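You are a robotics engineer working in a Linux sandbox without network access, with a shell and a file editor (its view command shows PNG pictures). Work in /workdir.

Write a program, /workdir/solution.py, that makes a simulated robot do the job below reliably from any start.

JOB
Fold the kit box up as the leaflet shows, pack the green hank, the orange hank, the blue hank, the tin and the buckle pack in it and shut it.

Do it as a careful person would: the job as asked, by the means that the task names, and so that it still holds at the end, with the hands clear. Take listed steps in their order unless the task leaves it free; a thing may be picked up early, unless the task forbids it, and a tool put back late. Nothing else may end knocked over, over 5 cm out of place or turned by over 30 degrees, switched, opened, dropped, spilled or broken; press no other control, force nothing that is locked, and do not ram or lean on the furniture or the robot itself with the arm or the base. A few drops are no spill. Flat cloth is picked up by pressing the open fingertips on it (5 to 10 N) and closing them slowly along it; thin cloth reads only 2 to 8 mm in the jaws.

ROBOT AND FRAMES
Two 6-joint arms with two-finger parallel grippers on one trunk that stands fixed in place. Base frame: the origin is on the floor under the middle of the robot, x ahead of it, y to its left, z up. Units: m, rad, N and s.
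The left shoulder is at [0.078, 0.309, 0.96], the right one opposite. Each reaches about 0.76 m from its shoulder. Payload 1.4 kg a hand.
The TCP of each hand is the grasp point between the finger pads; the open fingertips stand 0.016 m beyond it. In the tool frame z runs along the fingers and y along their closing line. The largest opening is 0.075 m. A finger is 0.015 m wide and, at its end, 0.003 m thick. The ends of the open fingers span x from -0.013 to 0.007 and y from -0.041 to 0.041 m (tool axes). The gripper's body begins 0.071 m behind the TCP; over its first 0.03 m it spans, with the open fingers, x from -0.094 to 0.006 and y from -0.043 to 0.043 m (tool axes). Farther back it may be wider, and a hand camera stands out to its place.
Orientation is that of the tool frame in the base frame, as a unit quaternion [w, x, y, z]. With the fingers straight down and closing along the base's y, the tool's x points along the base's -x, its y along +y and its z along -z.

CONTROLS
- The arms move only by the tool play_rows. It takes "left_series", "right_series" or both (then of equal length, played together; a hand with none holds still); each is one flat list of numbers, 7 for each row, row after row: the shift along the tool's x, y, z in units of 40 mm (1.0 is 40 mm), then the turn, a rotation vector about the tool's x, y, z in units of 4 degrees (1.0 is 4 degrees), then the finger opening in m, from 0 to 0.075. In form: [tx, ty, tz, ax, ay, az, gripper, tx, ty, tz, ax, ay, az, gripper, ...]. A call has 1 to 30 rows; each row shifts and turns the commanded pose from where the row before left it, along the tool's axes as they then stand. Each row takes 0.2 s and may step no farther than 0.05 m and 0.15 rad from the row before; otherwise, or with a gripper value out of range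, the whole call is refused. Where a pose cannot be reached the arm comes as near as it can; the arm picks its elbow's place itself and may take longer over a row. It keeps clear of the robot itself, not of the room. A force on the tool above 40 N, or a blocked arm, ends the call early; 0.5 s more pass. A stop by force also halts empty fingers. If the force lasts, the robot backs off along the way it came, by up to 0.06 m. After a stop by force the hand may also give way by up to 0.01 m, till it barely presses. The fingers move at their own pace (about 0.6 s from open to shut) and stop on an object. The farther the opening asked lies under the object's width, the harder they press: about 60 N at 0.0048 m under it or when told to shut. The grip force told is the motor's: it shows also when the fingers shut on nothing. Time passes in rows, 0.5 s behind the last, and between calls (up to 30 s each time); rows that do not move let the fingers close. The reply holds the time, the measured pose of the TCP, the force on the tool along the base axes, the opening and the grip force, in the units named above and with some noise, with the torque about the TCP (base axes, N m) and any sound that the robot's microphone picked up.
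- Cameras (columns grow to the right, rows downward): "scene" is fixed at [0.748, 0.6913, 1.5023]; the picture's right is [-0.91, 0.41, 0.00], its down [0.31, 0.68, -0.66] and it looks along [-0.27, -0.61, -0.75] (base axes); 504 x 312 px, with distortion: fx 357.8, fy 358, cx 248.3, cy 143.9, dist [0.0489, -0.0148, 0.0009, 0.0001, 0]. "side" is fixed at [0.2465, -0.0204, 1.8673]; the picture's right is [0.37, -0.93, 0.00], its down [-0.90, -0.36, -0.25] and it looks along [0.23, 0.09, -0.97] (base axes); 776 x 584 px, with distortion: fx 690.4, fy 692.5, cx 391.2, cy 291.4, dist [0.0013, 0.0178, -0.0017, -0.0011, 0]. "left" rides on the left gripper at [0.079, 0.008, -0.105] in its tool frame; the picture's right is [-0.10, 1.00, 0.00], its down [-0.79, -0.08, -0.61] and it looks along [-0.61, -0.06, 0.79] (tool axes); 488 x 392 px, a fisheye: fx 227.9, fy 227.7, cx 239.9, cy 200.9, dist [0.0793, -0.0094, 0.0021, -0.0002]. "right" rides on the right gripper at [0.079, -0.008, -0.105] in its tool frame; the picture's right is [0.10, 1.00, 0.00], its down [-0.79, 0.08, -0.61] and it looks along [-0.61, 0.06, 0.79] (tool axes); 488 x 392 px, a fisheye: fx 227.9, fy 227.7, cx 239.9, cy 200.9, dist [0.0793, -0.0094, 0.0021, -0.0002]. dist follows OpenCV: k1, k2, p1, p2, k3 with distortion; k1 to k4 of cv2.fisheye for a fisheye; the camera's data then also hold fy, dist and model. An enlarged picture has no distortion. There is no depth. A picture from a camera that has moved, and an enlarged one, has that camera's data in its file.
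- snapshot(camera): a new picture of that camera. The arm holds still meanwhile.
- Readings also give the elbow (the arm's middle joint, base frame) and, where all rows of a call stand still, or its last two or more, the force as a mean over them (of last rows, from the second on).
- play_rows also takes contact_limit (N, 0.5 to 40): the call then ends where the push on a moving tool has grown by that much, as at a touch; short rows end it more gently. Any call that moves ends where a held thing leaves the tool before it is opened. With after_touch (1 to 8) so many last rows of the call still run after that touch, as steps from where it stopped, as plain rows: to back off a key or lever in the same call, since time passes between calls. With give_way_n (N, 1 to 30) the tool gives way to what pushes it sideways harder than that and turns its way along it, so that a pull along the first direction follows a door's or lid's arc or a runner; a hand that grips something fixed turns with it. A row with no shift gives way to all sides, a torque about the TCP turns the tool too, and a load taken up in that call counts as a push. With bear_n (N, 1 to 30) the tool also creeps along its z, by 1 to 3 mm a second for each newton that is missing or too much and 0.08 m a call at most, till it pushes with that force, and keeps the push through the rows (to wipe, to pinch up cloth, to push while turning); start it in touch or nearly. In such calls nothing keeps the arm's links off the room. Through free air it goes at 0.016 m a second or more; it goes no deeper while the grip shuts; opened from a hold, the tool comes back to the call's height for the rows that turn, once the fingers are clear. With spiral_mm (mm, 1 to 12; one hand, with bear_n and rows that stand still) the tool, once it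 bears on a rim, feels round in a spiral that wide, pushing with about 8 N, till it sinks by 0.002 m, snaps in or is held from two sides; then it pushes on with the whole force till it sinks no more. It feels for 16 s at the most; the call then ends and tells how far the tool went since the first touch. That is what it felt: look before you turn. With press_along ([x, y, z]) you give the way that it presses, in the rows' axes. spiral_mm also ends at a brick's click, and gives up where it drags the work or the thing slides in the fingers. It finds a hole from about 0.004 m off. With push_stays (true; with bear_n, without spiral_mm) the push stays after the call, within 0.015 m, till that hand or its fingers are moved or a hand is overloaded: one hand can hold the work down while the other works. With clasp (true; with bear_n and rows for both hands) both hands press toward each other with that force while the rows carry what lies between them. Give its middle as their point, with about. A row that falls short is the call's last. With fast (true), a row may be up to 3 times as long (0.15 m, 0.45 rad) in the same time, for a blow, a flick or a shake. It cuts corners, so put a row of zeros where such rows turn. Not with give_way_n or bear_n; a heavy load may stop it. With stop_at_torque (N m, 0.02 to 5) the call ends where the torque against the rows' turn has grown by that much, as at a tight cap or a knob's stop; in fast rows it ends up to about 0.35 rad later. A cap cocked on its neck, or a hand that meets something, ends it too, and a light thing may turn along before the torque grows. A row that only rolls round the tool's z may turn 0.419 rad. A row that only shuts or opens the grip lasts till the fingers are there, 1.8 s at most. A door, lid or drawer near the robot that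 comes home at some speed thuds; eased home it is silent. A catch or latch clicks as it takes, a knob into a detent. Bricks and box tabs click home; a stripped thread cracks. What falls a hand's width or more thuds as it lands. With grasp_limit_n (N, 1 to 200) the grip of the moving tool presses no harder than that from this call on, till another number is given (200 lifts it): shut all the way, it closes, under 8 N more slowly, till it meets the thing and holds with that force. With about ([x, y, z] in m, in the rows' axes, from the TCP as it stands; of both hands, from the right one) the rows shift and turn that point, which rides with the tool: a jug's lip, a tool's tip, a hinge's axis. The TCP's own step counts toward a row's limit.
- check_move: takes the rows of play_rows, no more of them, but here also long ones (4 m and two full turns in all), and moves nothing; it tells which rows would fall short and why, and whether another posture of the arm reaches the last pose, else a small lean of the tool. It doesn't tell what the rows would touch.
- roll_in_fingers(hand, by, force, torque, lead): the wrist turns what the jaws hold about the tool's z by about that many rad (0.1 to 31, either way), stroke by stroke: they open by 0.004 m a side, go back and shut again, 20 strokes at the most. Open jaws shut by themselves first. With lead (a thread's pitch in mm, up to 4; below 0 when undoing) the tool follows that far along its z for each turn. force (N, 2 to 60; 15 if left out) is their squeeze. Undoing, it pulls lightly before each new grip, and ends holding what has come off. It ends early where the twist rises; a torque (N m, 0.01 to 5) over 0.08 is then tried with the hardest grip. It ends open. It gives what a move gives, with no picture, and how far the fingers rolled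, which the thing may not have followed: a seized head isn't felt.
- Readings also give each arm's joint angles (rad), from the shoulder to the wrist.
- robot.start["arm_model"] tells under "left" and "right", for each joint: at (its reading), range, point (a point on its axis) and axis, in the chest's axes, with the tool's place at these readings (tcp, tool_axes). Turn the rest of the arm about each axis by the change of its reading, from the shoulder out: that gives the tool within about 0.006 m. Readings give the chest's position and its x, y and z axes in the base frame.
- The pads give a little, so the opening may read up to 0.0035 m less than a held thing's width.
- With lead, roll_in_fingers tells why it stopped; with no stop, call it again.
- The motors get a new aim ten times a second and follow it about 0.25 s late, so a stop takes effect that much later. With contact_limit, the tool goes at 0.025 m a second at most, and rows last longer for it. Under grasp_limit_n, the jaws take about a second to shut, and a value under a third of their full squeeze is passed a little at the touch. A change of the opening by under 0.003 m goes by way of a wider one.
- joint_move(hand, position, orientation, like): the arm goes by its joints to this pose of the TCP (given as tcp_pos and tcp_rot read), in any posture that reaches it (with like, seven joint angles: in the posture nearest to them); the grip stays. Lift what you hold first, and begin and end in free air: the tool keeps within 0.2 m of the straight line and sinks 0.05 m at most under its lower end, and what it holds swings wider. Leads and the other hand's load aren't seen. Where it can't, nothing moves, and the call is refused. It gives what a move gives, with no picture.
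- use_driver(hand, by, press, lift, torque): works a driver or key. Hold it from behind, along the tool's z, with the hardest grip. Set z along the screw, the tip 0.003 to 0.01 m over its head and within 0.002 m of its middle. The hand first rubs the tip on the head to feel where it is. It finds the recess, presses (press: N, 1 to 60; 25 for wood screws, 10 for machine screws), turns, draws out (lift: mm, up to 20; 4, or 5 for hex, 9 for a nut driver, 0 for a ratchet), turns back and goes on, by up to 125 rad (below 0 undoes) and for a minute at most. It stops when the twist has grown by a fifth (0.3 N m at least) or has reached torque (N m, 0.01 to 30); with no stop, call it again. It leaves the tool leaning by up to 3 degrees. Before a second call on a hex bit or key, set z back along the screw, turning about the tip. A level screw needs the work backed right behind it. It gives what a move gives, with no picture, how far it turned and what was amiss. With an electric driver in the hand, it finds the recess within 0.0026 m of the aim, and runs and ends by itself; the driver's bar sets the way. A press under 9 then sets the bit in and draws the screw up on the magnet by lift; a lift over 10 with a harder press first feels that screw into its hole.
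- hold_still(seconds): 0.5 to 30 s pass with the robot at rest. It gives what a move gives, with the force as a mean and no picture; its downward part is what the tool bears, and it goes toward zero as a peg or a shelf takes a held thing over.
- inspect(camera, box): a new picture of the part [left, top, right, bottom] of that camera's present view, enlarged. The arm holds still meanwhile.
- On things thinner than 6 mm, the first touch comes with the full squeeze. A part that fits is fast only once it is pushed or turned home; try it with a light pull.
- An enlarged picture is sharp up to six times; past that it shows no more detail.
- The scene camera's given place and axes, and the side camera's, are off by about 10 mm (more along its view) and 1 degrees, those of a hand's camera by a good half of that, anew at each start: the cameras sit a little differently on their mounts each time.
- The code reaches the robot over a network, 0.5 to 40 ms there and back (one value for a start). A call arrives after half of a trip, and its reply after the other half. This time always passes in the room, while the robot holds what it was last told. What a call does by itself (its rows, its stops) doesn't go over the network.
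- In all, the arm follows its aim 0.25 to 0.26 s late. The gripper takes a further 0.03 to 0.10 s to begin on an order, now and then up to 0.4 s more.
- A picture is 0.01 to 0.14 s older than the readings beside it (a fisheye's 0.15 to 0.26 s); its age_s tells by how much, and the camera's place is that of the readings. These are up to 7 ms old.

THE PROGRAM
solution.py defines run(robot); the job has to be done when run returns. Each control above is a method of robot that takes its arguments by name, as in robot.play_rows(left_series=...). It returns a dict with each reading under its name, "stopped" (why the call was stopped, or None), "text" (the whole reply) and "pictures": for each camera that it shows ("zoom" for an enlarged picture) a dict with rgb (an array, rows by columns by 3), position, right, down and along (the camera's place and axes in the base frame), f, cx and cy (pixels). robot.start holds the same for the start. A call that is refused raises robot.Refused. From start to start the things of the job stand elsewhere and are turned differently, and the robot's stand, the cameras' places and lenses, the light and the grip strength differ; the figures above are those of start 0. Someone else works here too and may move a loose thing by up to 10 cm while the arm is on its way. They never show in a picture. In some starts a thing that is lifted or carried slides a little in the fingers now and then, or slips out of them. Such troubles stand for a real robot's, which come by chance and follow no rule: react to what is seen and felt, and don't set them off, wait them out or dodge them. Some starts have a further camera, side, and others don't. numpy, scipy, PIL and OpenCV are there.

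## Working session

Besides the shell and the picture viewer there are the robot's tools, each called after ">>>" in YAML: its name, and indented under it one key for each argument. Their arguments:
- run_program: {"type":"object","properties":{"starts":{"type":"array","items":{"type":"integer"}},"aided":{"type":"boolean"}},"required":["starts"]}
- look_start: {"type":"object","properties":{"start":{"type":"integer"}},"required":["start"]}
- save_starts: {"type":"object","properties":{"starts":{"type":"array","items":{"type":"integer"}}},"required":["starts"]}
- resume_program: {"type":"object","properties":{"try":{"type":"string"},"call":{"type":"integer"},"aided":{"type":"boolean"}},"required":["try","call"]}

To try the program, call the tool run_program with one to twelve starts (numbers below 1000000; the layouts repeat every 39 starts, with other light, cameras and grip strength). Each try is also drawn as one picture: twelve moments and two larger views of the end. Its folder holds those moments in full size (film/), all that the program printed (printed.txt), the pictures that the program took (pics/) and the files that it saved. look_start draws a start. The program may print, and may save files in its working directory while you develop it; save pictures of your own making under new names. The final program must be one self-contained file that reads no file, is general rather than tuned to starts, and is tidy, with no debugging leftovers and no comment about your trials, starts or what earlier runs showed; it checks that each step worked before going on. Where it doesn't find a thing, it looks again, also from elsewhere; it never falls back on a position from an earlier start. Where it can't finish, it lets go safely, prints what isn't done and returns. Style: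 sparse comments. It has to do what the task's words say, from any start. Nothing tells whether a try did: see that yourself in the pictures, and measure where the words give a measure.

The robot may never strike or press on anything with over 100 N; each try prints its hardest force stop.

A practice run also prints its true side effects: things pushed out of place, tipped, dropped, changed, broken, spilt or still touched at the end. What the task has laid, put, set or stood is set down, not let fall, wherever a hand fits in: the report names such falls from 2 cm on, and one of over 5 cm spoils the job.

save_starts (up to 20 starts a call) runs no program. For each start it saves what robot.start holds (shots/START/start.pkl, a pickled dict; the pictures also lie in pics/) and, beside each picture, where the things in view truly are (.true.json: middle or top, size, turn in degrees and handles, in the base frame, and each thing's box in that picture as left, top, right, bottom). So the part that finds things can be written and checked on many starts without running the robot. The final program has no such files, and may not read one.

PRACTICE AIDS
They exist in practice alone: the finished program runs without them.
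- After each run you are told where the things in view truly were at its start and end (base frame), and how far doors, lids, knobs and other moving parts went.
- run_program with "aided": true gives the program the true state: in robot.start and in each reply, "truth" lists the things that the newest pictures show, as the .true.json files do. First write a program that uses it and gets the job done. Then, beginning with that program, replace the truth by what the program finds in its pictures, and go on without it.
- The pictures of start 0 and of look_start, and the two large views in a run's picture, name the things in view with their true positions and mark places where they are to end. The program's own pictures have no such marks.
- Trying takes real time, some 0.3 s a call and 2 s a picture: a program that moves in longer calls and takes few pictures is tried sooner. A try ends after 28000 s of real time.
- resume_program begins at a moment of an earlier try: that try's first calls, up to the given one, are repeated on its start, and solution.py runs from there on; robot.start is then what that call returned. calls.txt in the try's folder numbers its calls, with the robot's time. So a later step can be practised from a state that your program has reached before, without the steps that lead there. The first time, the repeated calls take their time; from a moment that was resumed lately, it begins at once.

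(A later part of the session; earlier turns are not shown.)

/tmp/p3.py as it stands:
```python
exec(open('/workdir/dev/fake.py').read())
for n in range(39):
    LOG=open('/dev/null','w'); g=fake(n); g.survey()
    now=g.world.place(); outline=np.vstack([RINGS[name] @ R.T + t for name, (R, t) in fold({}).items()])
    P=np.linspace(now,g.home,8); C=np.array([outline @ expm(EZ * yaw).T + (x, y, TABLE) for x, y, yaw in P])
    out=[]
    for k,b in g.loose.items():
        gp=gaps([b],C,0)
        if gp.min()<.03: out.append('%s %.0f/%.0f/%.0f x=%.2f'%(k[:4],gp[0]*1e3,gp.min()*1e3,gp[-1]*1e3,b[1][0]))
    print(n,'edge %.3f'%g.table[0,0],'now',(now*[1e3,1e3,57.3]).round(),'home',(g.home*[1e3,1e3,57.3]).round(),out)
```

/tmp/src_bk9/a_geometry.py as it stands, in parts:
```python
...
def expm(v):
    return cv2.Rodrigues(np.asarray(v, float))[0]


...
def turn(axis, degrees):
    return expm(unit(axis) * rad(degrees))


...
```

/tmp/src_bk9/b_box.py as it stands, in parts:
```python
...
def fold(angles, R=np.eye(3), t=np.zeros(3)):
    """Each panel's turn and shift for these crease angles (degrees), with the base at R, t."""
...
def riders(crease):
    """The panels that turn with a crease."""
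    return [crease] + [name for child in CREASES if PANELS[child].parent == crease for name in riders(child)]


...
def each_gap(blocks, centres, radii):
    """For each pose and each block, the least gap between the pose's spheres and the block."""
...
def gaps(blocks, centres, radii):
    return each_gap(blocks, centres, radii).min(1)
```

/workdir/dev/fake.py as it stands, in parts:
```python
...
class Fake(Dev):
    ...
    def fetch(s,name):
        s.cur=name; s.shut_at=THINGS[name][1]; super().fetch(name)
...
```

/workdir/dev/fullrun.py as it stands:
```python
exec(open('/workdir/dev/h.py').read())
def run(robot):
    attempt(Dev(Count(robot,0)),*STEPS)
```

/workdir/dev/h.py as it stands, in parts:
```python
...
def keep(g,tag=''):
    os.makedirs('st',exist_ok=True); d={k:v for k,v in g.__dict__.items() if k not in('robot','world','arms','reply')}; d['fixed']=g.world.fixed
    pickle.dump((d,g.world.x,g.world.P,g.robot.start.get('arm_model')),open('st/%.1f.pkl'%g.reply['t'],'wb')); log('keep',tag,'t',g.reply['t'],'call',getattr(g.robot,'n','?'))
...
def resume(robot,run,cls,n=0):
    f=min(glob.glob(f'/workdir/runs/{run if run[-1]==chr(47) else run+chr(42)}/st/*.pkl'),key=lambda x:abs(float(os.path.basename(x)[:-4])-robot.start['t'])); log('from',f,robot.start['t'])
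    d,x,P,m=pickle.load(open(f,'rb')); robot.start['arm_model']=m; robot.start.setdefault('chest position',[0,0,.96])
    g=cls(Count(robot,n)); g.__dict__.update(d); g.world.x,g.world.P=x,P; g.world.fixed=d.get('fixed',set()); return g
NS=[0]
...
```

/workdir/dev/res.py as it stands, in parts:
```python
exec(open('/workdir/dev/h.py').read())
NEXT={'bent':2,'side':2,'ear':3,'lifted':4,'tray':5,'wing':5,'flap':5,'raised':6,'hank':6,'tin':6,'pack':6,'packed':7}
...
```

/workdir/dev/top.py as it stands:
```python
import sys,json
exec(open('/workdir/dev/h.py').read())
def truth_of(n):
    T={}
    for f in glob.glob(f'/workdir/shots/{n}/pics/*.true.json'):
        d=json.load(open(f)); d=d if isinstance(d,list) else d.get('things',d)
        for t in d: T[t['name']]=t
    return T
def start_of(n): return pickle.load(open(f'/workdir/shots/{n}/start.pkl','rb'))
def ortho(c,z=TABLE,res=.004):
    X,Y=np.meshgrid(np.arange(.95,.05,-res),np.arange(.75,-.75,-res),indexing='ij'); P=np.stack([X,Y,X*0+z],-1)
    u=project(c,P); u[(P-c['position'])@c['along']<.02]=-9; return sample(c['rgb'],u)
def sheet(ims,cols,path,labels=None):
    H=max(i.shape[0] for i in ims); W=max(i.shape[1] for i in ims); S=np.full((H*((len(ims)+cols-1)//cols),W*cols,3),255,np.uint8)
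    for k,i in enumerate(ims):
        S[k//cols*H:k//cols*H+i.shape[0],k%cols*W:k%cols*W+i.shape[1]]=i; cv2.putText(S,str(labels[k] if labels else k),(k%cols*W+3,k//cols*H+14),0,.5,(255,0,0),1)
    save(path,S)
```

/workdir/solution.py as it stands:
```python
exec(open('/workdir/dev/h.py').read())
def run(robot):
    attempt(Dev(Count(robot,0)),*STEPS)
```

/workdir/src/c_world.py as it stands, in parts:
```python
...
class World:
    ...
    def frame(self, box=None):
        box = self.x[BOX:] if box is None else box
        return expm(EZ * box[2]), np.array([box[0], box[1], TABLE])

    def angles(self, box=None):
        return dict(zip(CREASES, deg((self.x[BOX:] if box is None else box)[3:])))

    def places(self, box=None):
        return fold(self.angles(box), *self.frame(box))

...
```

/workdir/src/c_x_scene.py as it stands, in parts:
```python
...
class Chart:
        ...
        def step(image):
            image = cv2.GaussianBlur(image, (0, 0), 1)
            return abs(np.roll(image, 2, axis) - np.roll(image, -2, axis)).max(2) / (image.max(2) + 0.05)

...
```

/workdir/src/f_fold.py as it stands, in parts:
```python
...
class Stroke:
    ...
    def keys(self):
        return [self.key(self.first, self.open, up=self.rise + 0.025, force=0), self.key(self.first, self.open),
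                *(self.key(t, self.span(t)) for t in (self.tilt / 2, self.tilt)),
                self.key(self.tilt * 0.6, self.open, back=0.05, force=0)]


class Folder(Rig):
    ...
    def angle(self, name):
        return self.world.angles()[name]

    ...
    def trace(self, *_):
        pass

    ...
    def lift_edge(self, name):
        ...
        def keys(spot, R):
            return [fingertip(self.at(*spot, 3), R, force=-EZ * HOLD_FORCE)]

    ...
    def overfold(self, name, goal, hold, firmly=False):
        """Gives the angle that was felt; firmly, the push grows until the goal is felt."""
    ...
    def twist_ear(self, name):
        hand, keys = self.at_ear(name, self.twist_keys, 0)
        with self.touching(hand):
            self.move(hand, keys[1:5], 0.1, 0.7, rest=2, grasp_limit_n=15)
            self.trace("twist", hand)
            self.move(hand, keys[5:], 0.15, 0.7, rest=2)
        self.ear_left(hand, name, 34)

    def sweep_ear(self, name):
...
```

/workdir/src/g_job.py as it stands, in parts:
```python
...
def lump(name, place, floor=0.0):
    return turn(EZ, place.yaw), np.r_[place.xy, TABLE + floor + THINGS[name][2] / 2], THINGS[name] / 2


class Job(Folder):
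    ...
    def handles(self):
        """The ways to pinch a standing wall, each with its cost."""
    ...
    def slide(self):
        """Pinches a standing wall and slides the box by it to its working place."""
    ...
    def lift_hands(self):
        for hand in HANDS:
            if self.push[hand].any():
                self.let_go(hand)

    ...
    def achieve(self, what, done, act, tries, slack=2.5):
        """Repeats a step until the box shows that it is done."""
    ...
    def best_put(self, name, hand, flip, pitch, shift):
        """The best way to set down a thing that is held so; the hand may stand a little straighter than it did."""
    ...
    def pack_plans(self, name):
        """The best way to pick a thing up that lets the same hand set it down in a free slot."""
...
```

```bash
cd /workdir; cat > /tmp/e2.py <<'E'
import sys; sys.path.insert(0,'/workdir/dev'); from ed import F
with F('f_fold') as f:
    f.rep('''    def at_ear(self, name, keys, fussy):''','''    def sags(self, side):
        """Whether a side has to be folded over again, while its ears still allow it."""
        return self.angle(side) < 76 and max(map(self.angle, riders(side)[1:])) < 40

    def at_ear(self, name, keys, fussy):''')
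    f.rep('''        if abs(self.angle(name) - before) > 20:''','''        if abs(self.angle(name) - before) > 20 or self.sags(PANELS[name].parent):''')
with F('g_job') as f:
    f.cut('''        self.achieve(f"fold the {name} in"''','''        self.trace("KEEP " + name''','''        side = PANELS[name].parent

        def act():
            if self.angle(side) < 20:
                self.lift_edge(side)
            elif self.sags(side):
                self.overfold(side, 151, 25, True)
            elif self.angle(name) < 18:
                self.twist_ear(name)
            else:
                self.sweep_ear(name)

        self.achieve(f"fold the {name} in", lambda: self.angle(name) > 86, act, 12)
''')
    f.rep('''np.arange(-0.12, 0.125, 0.02)''','''np.arange(-0.16, 0.165, 0.02)''')
    f.rep('''max(0, 0.005 - near.min()) / 0.006''','''max(0, 0.008 - near.min()) / 0.002''')
E
python3 /tmp/e2.py; sed -i 's/g.table/g.world.table/' /tmp/p3.py; cat dev/d1.py; time python3 /tmp/p3.py 2>&1 | cut -c1-200
```

```text
import sys
exec(open('/workdir/dev/fake.py').read())
for n in map(int,sys.argv[1:]):
    LOG=open('/tmp/dry/%d.log'%n,'w')
    t=time.time(); g=fake(n); res='ok'
    try:
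        for f in (g.survey,g.bend_inner_wall,g.raise_sides,g.fold_ears,g.close_front,g.fold_lid,g.pack,g.shut,g.leave): f()
    except Trouble as e: res='FAILED '+str(e)
    LOG.close(); L=open('/tmp/dry/%d.log'%n).read()
    print(n,res,'home',(g.home*[1e3,1e3,57.3]).round(),'t %.0f'%g.reply['t'],'cpu %.0f'%(time.time()-t),sorted(set(l[8:] for l in L.split('\n') if l.startswith('TROUBLE'))),flush=True)
0 edge 0.295 now [477. -28.   5.] home [410. -40.   0.] []
1 edge 0.292 now [514.  44.  19.] home [415. -20.   3.] ['oran 63/16/16 x=0.43', 'blue 8/8/47 x=0.35']
2 edge 0.307 now [495. -26. -14.] home [420. -40.   0.] ['buck 42/23/42 x=0.45']
3 edge 0.283 now [449. -44.   2.] home [410. -60.   0.] ['blue 28/28/45 x=0.47']
4 edge 0.295 now [457.  24.  27.] home [410.  -0.   6.] ['gree 24/12/12 x=0.48']
5 edge 0.298 now [456.  -6.  32.] home [410. -20.   0.] ['gree 31/18/30 x=0.45']
6 edge 0.169 now [299.   2. 163.] home [370.  40. 168.] ['oran 84/15/15 x=0.52', 'buck 75/25/25 x=0.43', 'tin 41/23/42 x=0.34']
7 edge 0.193 now [377.  21.  31.] home [410.  -0.   0.] ['gree 45/20/20 x=0.28']
8 edge 0.253 now [455. -59.  10.] home [405. -40.   6.] ['gree 28/28/57 x=0.45', 'oran 26/24/35 x=0.35']
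9 edge 0.298 now [470. -99. -16.] home [ 415. -140.   -6.] ['buck 29/9/14 x=0.38']
10 edge 0.199 now [410. -68.   4.] home [410. -40.   0.] []
11 edge 0.241 now [423.  11. -23.] home [415.  -0.   0.] []
12 edge 0.169 now [ 450. -138.   12.] home [405. -40.   6.] []
13 edge 0.253 now [ 393.   72. -176.] home [ 400.   60. -183.] ['oran 13/9/27 x=0.49', 'blue 14/14/25 x=0.44']
14 edge 0.259 now [416.   4.  27.] home [410. -20.   0.] []
15 edge 0.268 now [386. -69.  -8.] home [410. -60.  -3.] []
16 edge 0.259 now [ 400. -119.   26.] home [ 390. -100.    6.] ['buck 62/5/10 x=0.49']
17 edge 0.169 now [ 358. -150.    8.] home [410. -80.   3.] ['oran 20/20/71 x=0.48', 'blue 86/23/23 x=0.31']
18 edge 0.295 now [473. -64. -26.] home [410. -80.   3.] ['oran 41/19/26 x=0.52', 'blue 60/16/29 x=0.38']
19 edge 0.268 now [396. -32. -20.] home [415. -40.  -6.] []
20 edge 0.313 now [450.   6.  27.] home [425.  20.  -3.] ['gree 18/9/28 x=0.39']
21 edge 0.247 now [457. -35.  -8.] home [415. -40.   0.] ['blue 53/27/27 x=0.33', 'buck 28/28/81 x=0.64']
22 edge 0.247 now [399. -56.  18.] home [410. -80.   3.] ['blue 35/15/34 x=0.43', 'buck 57/24/29 x=0.54']
23 edge 0.202 now [397. -71. -26.] home [415. -60.  -3.] ['oran 48/26/26 x=0.57', 'blue 77/28/28 x=0.26']
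24 edge 0.169 now [303. -57. -21.] home [410. -40.   3.] ['oran 24/24/53 x=0.35']
25 edge 0.283 now [495. -87.  22.] home [405. -40.   3.] ['oran 31/21/59 x=0.39']
26 edge 0.187 now [310.  36.   9.] home [400. -20.  -6.] ['blue 27/27/161 x=0.20', 'tin 79/8/8 x=0.51']
27 edge 0.250 now [458.   3.  13.] home [410. -20.   0.] ['gree 55/21/21 x=0.35', 'buck 32/27/27 x=0.52']
28 edge 0.295 now [ 461. -102.   17.] home [410. -60.   0.] ['buck 38/16/16 x=0.54']
29 edge 0.301 now [449.  23.   6.] home [415.  -0.   0.] ['gree 43/30/30 x=0.42']
30 edge 0.181 now [362. -40. -28.] home [415. -60.  -3.] ['blue 49/19/32 x=0.28', 'buck 20/20/41 x=0.43']
31 edge 0.169 now [352. -62. -13.] home [405. -40.   0.] ['tin 24/24/50 x=0.37']
32 edge 0.340 now [ 503.   58. -178.] home [ 455.   20. -189.] ['gree 47/9/9 x=0.45', 'blue 13/5/5 x=0.37']
33 edge 0.289 now [486. -71. -19.] home [410. -40.   0.] ['gree 21/21/76 x=0.56']
34 edge 0.247 now [402. -13.  18.] home [410. -60.   3.] ['buck 20/7/26 x=0.46']
35 edge 0.223 now [361.  77. -14.] home [405.  20.   0.] ['tin 72/15/15 x=0.47']
36 edge 0.256 now [485. 112. 144.] home [415.  80. 186.] ['oran 50/7/33 x=0.33', 'blue 39/18/46 x=0.35']
37 edge 0.169 now [303.  40. -12.] home [350.  -0.   3.] ['gree 89/20/20 x=0.46', 'oran 69/21/21 x=0.22']
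38 edge 0.235 now [445.  -8.  -4.] home [410. -40.   0.] []
real	0m8.195s
user	0m8.207s
sys	0m0.107s
```

```bash
cd /workdir; nproc; mkdir -p /tmp/dry; for n in 9 16 37 6 20 17 18 22; do (python3 dev/d1.py $n 2>&1 | cut -c1-330) & done; wait; python3 dev/build.py
```

```text
2
18 ok home [410. -80.   3.] t 521 cpu 125 []
22 ok home [410. -80.   3.] t 519 cpu 127 []
17 ok home [410. -80.   3.] t 519 cpu 132 []
20 ok home [410. -40.   0.] t 546 cpu 136 ['close the front wall no way to reach the front wall with both hands']
37 ok home [390.  -0.   3.] t 532 cpu 137 ['raise the left side no way to reach the left side']
16 ok home [ 390. -100.    6.] t 524 cpu 138 []
6 ok home [390.  40. 171.] t 536 cpu 140 ['raise the right wing no way to reach the right wing']
9 ok home [410. -40.   0.] t 803 cpu 161 ['fold the right back ear in no way to reach the right back ear with both hands', 'pack the things no clear way for the left hand']
/workdir/build.py 2520 lines; longest 131
```

```bash
cd /workdir; cp -r src /tmp/src_bk10; cat > /tmp/e3.py <<'E'
import sys; sys.path.insert(0,'/workdir/dev'); from ed import F
with F('g_job') as f:
    f.cut('''    def best_place(self):''','''    def handles(self):''','''    def outlines(self, places):
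        """Points round the card as it stands now, with the box at each of these places."""
        outline = np.vstack([RINGS[name] @ R.T + t for name, (R, t) in fold(self.world.angles()).items()])
        return np.array([outline @ expm(EZ * yaw).T + (x, y, TABLE) for x, y, yaw in places])

    def passing(self, goal):
        """The gap to each loose thing as the box slides to this place, step by step."""
        return each_gap(self.loose.values(), self.outlines(np.linspace(self.world.place(), goal, 7)[1:]), 0)[:, 1:]

    def best_place(self):
        """Where the box is best worked on: in reach of both arms, on the table and clear of the rest."""
        now = self.world.place()
        straight = np.pi * round(now[2] / np.pi)
        inset, margin = (0.08, 0.012) if self.tight else (0.112, 0.03)

        def awkward(place):
            miss = (place - [0.41, -0.04 * np.cos(straight), straight]) / [0.03, 0.05, rad(10)]
            tried = sum((abs(place - barred) < (0.014, 0.05, rad(8))).all() for barred in self.barred)
            inward = max(0, self.world.table[0, 0] + inset - place[0]) / 0.002
            return miss @ miss + inward + max(0, place[0] - 0.415) / 0.008 + 5 * tried

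        best = np.inf, now
        grid = itertools.product(np.arange(0.33, 0.465, 0.005), np.arange(-0.12, 0.125, 0.02), rad(np.arange(-12, 13, 3)))
        for place in sorted(np.array(list(grid)) + [0, 0, straight], key=awkward):
            if awkward(place) > best[0]:
                break
            cost = awkward(place) + max(0, margin - gaps(self.leaflet, self.outlines([place]), 0)[0]) / 0.001
            if cost < best[0]:
                near = self.passing(place)
                cost += np.where(near.min(0) < IN_THE_WAY, 3, np.maximum(0, 0.035 - near[-1]) / 0.025).sum()
                best = min(best, (cost, place), key=lambda entry: entry[0])
        return best[1]

''')
    f.rep('''LEAST_HELD = 0.012
''','''LEAST_HELD, IN_THE_WAY = 0.012, 0.005
''')
    f.rep('''            self.lift_hands()
            for _ in range(3):
                self.slide()''','''            self.lift_hands()
            for name, gap in list(zip(self.loose, self.passing(self.home).min(0))):
                if gap < IN_THE_WAY - 0.003 and self.cleared[name] < 3:
                    self.cleared[name] += 1
                    self.set_aside(name)
            for _ in range(3):
                self.slide()''')
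    f.rep('''self.stocked = {}, {}, False
''','''self.stocked = {}, {}, False
        self.cleared = dict.fromkeys(THINGS, 0)
''')
    f.cut('''    def best_put(self''','''        puts = [''','''    def best_put(self, name, slots, hand, flip, pitch, shift):
        """The best way to set down a thing that is held so; the hand may stand a little straighter than it did."""
        hank = "hank" in name
''')
    f.rep('''for i, slot in enumerate(SLOTS.get(name, HANK_SLOTS)) if slot not in taken
                for spin''','''for i, slot in enumerate(slots) for spin''')
    f.rep('''    def pack_plans(self, name):
        """The best way to pick a thing up that lets the same hand set it down in a free slot."""''','''    def carry_plans(self, name, slots):
        """The best way to pick a thing up that lets the same hand set it down in one of these slots."""''')
    f.rep('cache(partial(self.best_put, name))','cache(partial(self.best_put, name, slots))')
    f.rep('''    def fetch(self, name):
        """Takes a thing to a free slot, or back to where it lay if that fails."""''','''    def fetch(self, name, slots):
        """Takes a thing to one of these slots, or back to where it lay if that fails; gives its slot and turn."""''')
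    f.rep('self.pack_plans(name)','self.carry_plans(name, slots)')
    f.cut('''        self.packed[name] = put.keys.args[1]''','''    def take_stock''','''        return put.keys.args[1:3]

    def set_aside(self, name):
        """Takes a thing out of the box's way, to a free place on the table."""
        (R, t), ((near, right), (_, left)) = self.world.frame(), self.world.table
        grid = itertools.product(np.arange(max(near + 0.09, 0.3), 0.55, 0.02), np.arange(right + 0.09, left - 0.09, 0.02), [TABLE])
        spots, others = np.array(list(grid)), [block for other_name, block in self.loose.items() if other_name != name]
        card = self.outlines(np.linspace(self.world.place(), self.home, 5)).reshape(-1, 3)
        room = np.minimum(cdist(spots, card).min(1) - 0.02, gaps(others + self.leaflet, spots[:, None], 0))
        costs = norm(spots - self.loose[name][1], axis=1) / 0.1 + np.maximum(0, 0.09 - room) / 0.008
        slots = [tuple(((spots[i] - t) @ R)[:2] * 1000) for i in costs.argsort()[:8] if room[i] > 0.045]
        if slots:
            slot, spin = self.fetch(name, slots)
            self.things[name] = Place(1, self.at(*slot, 0)[:2], deg(self.world.place()[2]) + spin)
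            self.loose[name] = lump(name, self.things[name])

''')
    f.rep('''            self.fetch(name)
''','''            slots = [slot for slot in SLOTS.get(name, HANK_SLOTS) if slot not in self.packed.values()]
            self.packed[name] = self.fetch(name, slots)[0]
            self.trace("KEEP " + name, None)
''')
E
python3 /tmp/e3.py; python3 /tmp/p3.py 2>&1 | cut -c1-200; cat dev/fake.py
```

```text
0 edge 0.295 now [477. -28.   5.] home [410. -40.   0.] []
1 edge 0.292 now [514.  44.  19.] home [415. -20.   3.] ['oran 63/16/16 x=0.43', 'blue 8/8/47 x=0.35']
2 edge 0.307 now [495. -26. -14.] home [420. -40.   0.] ['buck 42/23/42 x=0.45']
3 edge 0.283 now [449. -44.   2.] home [410. -60.   0.] ['blue 28/28/45 x=0.47']
4 edge 0.295 now [457.  24.  27.] home [415.   0.   3.] ['gree 24/8/8 x=0.48']
5 edge 0.298 now [456.  -6.  32.] home [410. -20.   0.] ['gree 31/18/30 x=0.45']
6 edge 0.169 now [299.   2. 163.] home [370.  40. 168.] ['oran 84/15/15 x=0.52', 'buck 75/25/25 x=0.43', 'tin 41/23/42 x=0.34']
7 edge 0.193 now [377.  21.  31.] home [410.   0.   0.] ['gree 45/20/20 x=0.28']
8 edge 0.253 now [455. -59.  10.] home [400. -40.   3.] ['gree 28/28/54 x=0.45', 'oran 26/23/38 x=0.35', 'blue 33/29/29 x=0.46']
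9 edge 0.298 now [470. -99. -16.] home [410. -80.   0.] ['blue 44/24/24 x=0.44', 'buck 29/-1/-1 x=0.38']
10 edge 0.199 now [410. -68.   4.] home [410. -40.   0.] []
11 edge 0.241 now [423.  11. -23.] home [415.   0.   0.] []
12 edge 0.169 now [ 450. -138.   12.] home [405. -40.   6.] []
13 edge 0.253 now [ 393.   72. -176.] home [ 405.   40. -186.] ['oran 13/7/24 x=0.49', 'blue 14/14/41 x=0.44']
14 edge 0.259 now [416.   4.  27.] home [410. -20.   0.] []
15 edge 0.268 now [386. -69.  -8.] home [410. -60.  -3.] []
16 edge 0.259 now [ 400. -119.   26.] home [ 390. -100.    6.] ['buck 62/5/10 x=0.49']
17 edge 0.169 now [ 358. -150.    8.] home [410. -80.   3.] ['oran 20/20/71 x=0.48', 'blue 86/23/23 x=0.31']
18 edge 0.295 now [473. -64. -26.] home [410. -60.   0.] ['blue 60/2/12 x=0.38']
19 edge 0.268 now [396. -32. -20.] home [415. -40.  -6.] []
20 edge 0.313 now [450.   6.  27.] home [425.  20.   0.] ['gree 18/6/24 x=0.39']
21 edge 0.247 now [457. -35.  -8.] home [415. -40.   0.] ['blue 53/27/27 x=0.33', 'buck 28/28/81 x=0.64']
22 edge 0.247 now [399. -56.  18.] home [410. -80.   3.] ['blue 35/15/34 x=0.43', 'buck 57/24/29 x=0.54']
23 edge 0.202 now [397. -71. -26.] home [410. -60.  -6.] ['blue 77/28/28 x=0.26']
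24 edge 0.169 now [303. -57. -21.] home [410. -40.   3.] ['oran 24/24/53 x=0.35']
25 edge 0.283 now [495. -87.  22.] home [405. -40.   3.] ['oran 31/21/59 x=0.39']
26 edge 0.187 now [310.  36.   9.] home [400. -20.  -6.] ['blue 27/27/161 x=0.20', 'tin 79/8/8 x=0.51']
27 edge 0.250 now [458.   3.  13.] home [400.   0.   3.] []
28 edge 0.295 now [ 461. -102.   17.] home [410. -60.   0.] ['buck 38/16/16 x=0.54']
29 edge 0.301 now [449.  23.   6.] home [415.   0.   0.] ['gree 43/30/30 x=0.42']
30 edge 0.181 now [362. -40. -28.] home [410. -60.  -3.] ['blue 49/17/30 x=0.28', 'buck 20/20/42 x=0.43']
31 edge 0.169 now [352. -62. -13.] home [405. -40.   0.] ['tin 24/24/50 x=0.37']
32 edge 0.340 now [ 503.   58. -178.] home [ 450.   40. -180.] ['blue 13/-1/-1 x=0.37']
33 edge 0.289 now [486. -71. -19.] home [410. -40.   0.] ['gree 21/21/76 x=0.56']
34 edge 0.247 now [402. -13.  18.] home [410. -60.   0.] ['buck 20/4/29 x=0.46']
35 edge 0.223 now [361.  77. -14.] home [405.  20.   0.] ['tin 72/15/15 x=0.47']
36 edge 0.256 now [485. 112. 144.] home [415.  80. 186.] ['oran 50/7/33 x=0.33', 'blue 39/18/46 x=0.35']
37 edge 0.169 now [303.  40. -12.] home [350.  20.   0.] []
38 edge 0.235 now [445.  -8.  -4.] home [410. -40.   0.] []
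# dry run of the whole job on a layout, with perfect perception
import sys,os
exec(open('/workdir/dev/top.py').read()); exec(open('/workdir/dev/mock.py').read())
os.makedirs('/tmp/dry',exist_ok=True); os.chdir('/tmp/dry')
World.fit=lambda *a,**k:1; World.see_fingertips=lambda *a:None; World.overlap=lambda *a:(0,1); World.gauge=lambda w,v,n,A:(w.angles()[n],99); show=lambda *a,**k:None; keep=lambda *a:None
SC=pickle.load(open('/workdir/dev/scenes.pkl','rb')) if os.path.exists('/workdir/dev/scenes.pkl') else {}
class Fake(Dev):
    shut_at=.0085
    def seen(s,*a): pass
    def record(s,*a): pass
    def opening(s,h): return max(s.reply[h+'_width'],s.shut_at)
    def trace(s,tag,h,*a):
        if a and isinstance(a[0],Stroke): k=a[0]; log('  stroke',h,k.name,'flip',k.flip,'lean',k.lean,'tilt',k.tilt,'along',k.along)
        if tag.startswith('KEEP'): log(tag,'%.0f'%s.reply['t'])
        if tag[:5]=='press': s.clicked=True
    def wall_angle(s,*a): return super().wall_angle(*a)+7
    def locate_box(s,*a):
        if s.home is None: b=s.T['kit box']; s.world.put([*b['centre'][:2],rad(b['yaw'])],0,0)
        return True
    def fetch(s,name):
        s.cur=name; s.shut_at=THINGS[name][1]; super().fetch(name)
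    def set_down(s,hand,key):
        super().set_down(hand,key); s.T[s.cur]={'centre':key.p+key.R[:,2]*TIP,'yaw':deg(np.arctan2(key.R[1,1],key.R[0,1]))+90}
def fake(n,jitter=0):
    global find_table,find_leaflet,find_thing
    m=Mock(n); g=Fake(Count(m,0)); m.g=g; g.T=T=truth_of(n)
    find_table=lambda *a:SC[n][0]; find_leaflet=lambda *a:Place(*SC[n][1])
    find_thing=lambda c,k,*a:Place(1,np.array(T[k]['centre'][:2]),T[k]['yaw'])
    return g
```

```bash
cd /workdir; sed -i 's/def fetch(s,name):/def fetch(s,name,*a):/; s/super().fetch(name)/return super().fetch(name,*a)/' dev/fake.py; sed -i 's/if gap < IN_THE_WAY - 0.003 and/if gap < IN_THE_WAY and/' src/g_job.py; python3 - <<'E'
import re
p='/workdir/dev/h.py'; s=open(p).read()
s=s.replace("d['fixed']=g.world.fixed","d['fixed']=g.world.fixed; d['table']=g.world.table").replace("g.world.fixed=d.get('fixed',set());","g.world.fixed=d.get('fixed',set()); g.world.table=d.get('table',g.world.table);")
open(p,'w').write(s)
E
for n in 9 32; do (python3 dev/d1.py $n 2>&1 | cut -c1-330) & done; wait; grep -n "^pack\|slide\|TROUBLE" /tmp/dry/9.log /tmp/dry/32.log | cut -c1-220
```

```text
32 FAILED could not fold the left front ear in home [ 450.   40. -180.] t 264 cpu 9 []
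9 FAILED could not fold the left front ear in home [410. -80.   0.] t 255 cpu 10 []
/tmp/dry/9.log:10:pack buckle pack left 0.1 (0, 1, 0, 0, 0, 0) 0.55 ((np.float64(-60.84142314616812), np.float64(422.60066401929566)), 90, 1, np.int64(0), 0)
/tmp/dry/9.log:12:slide right 1.1625664608373207 (0, 1, 0, 52) [ 0.41 -0.08  0.  ]
/tmp/dry/32.log:10:pack blue hank left 0.71 (0, -1, -15, 0, 0, 0) 0.33 ((np.float64(62.869575825371086), np.float64(-291.3716122678019)), 270, -1, np.int64(-15), 0)
/tmp/dry/32.log:12:slide left 1.2777571413389526 (0, -1, 0, 52) [ 0.45   0.04  -3.142]
```

```bash
cd /workdir; tail -12 /tmp/dry/9.log | cut -c1-200
```

```text
gauge left front ear 50.0 99
left front ear right (1, 18, 0)
gauge left front ear 50.0 99
gauge left front ear 50.0 99
left front ear right (1, 0, 0)
gauge left front ear 50.0 99
gauge left front ear 50.0 99
left front ear right (1, 35, 0)
gauge left front ear 50.0 99
gauge left front ear 50.0 99
left front ear right (1, 18, 0)
gauge left front ear 50.0 99
```

```bash
cd /workdir; sed -i 's/super().set_down(hand,key); s.T/super().set_down(hand,key); s.shut_at=.0085; s.T/' dev/fake.py; for n in 9 32; do (python3 dev/d1.py $n 2>&1 | cut -c1-330) & done; wait; cp dev/fullrun.py solution.py; cat dev/lib.py
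```

```text
32 ok home [ 450.   40. -180.] t 564 cpu 29 ['close the front wall no way to reach the front wall with both hands', 'raise the right wing no way to reach the right wing']
9 ok home [410. -80.   0.] t 538 cpu 29 []
import glob
for _f in sorted(glob.glob('/workdir/src/*.py')): exec(compile(open(_f).read(),_f,'exec'))
np.set_printoptions(precision=3, suppress=True, linewidth=200)
```

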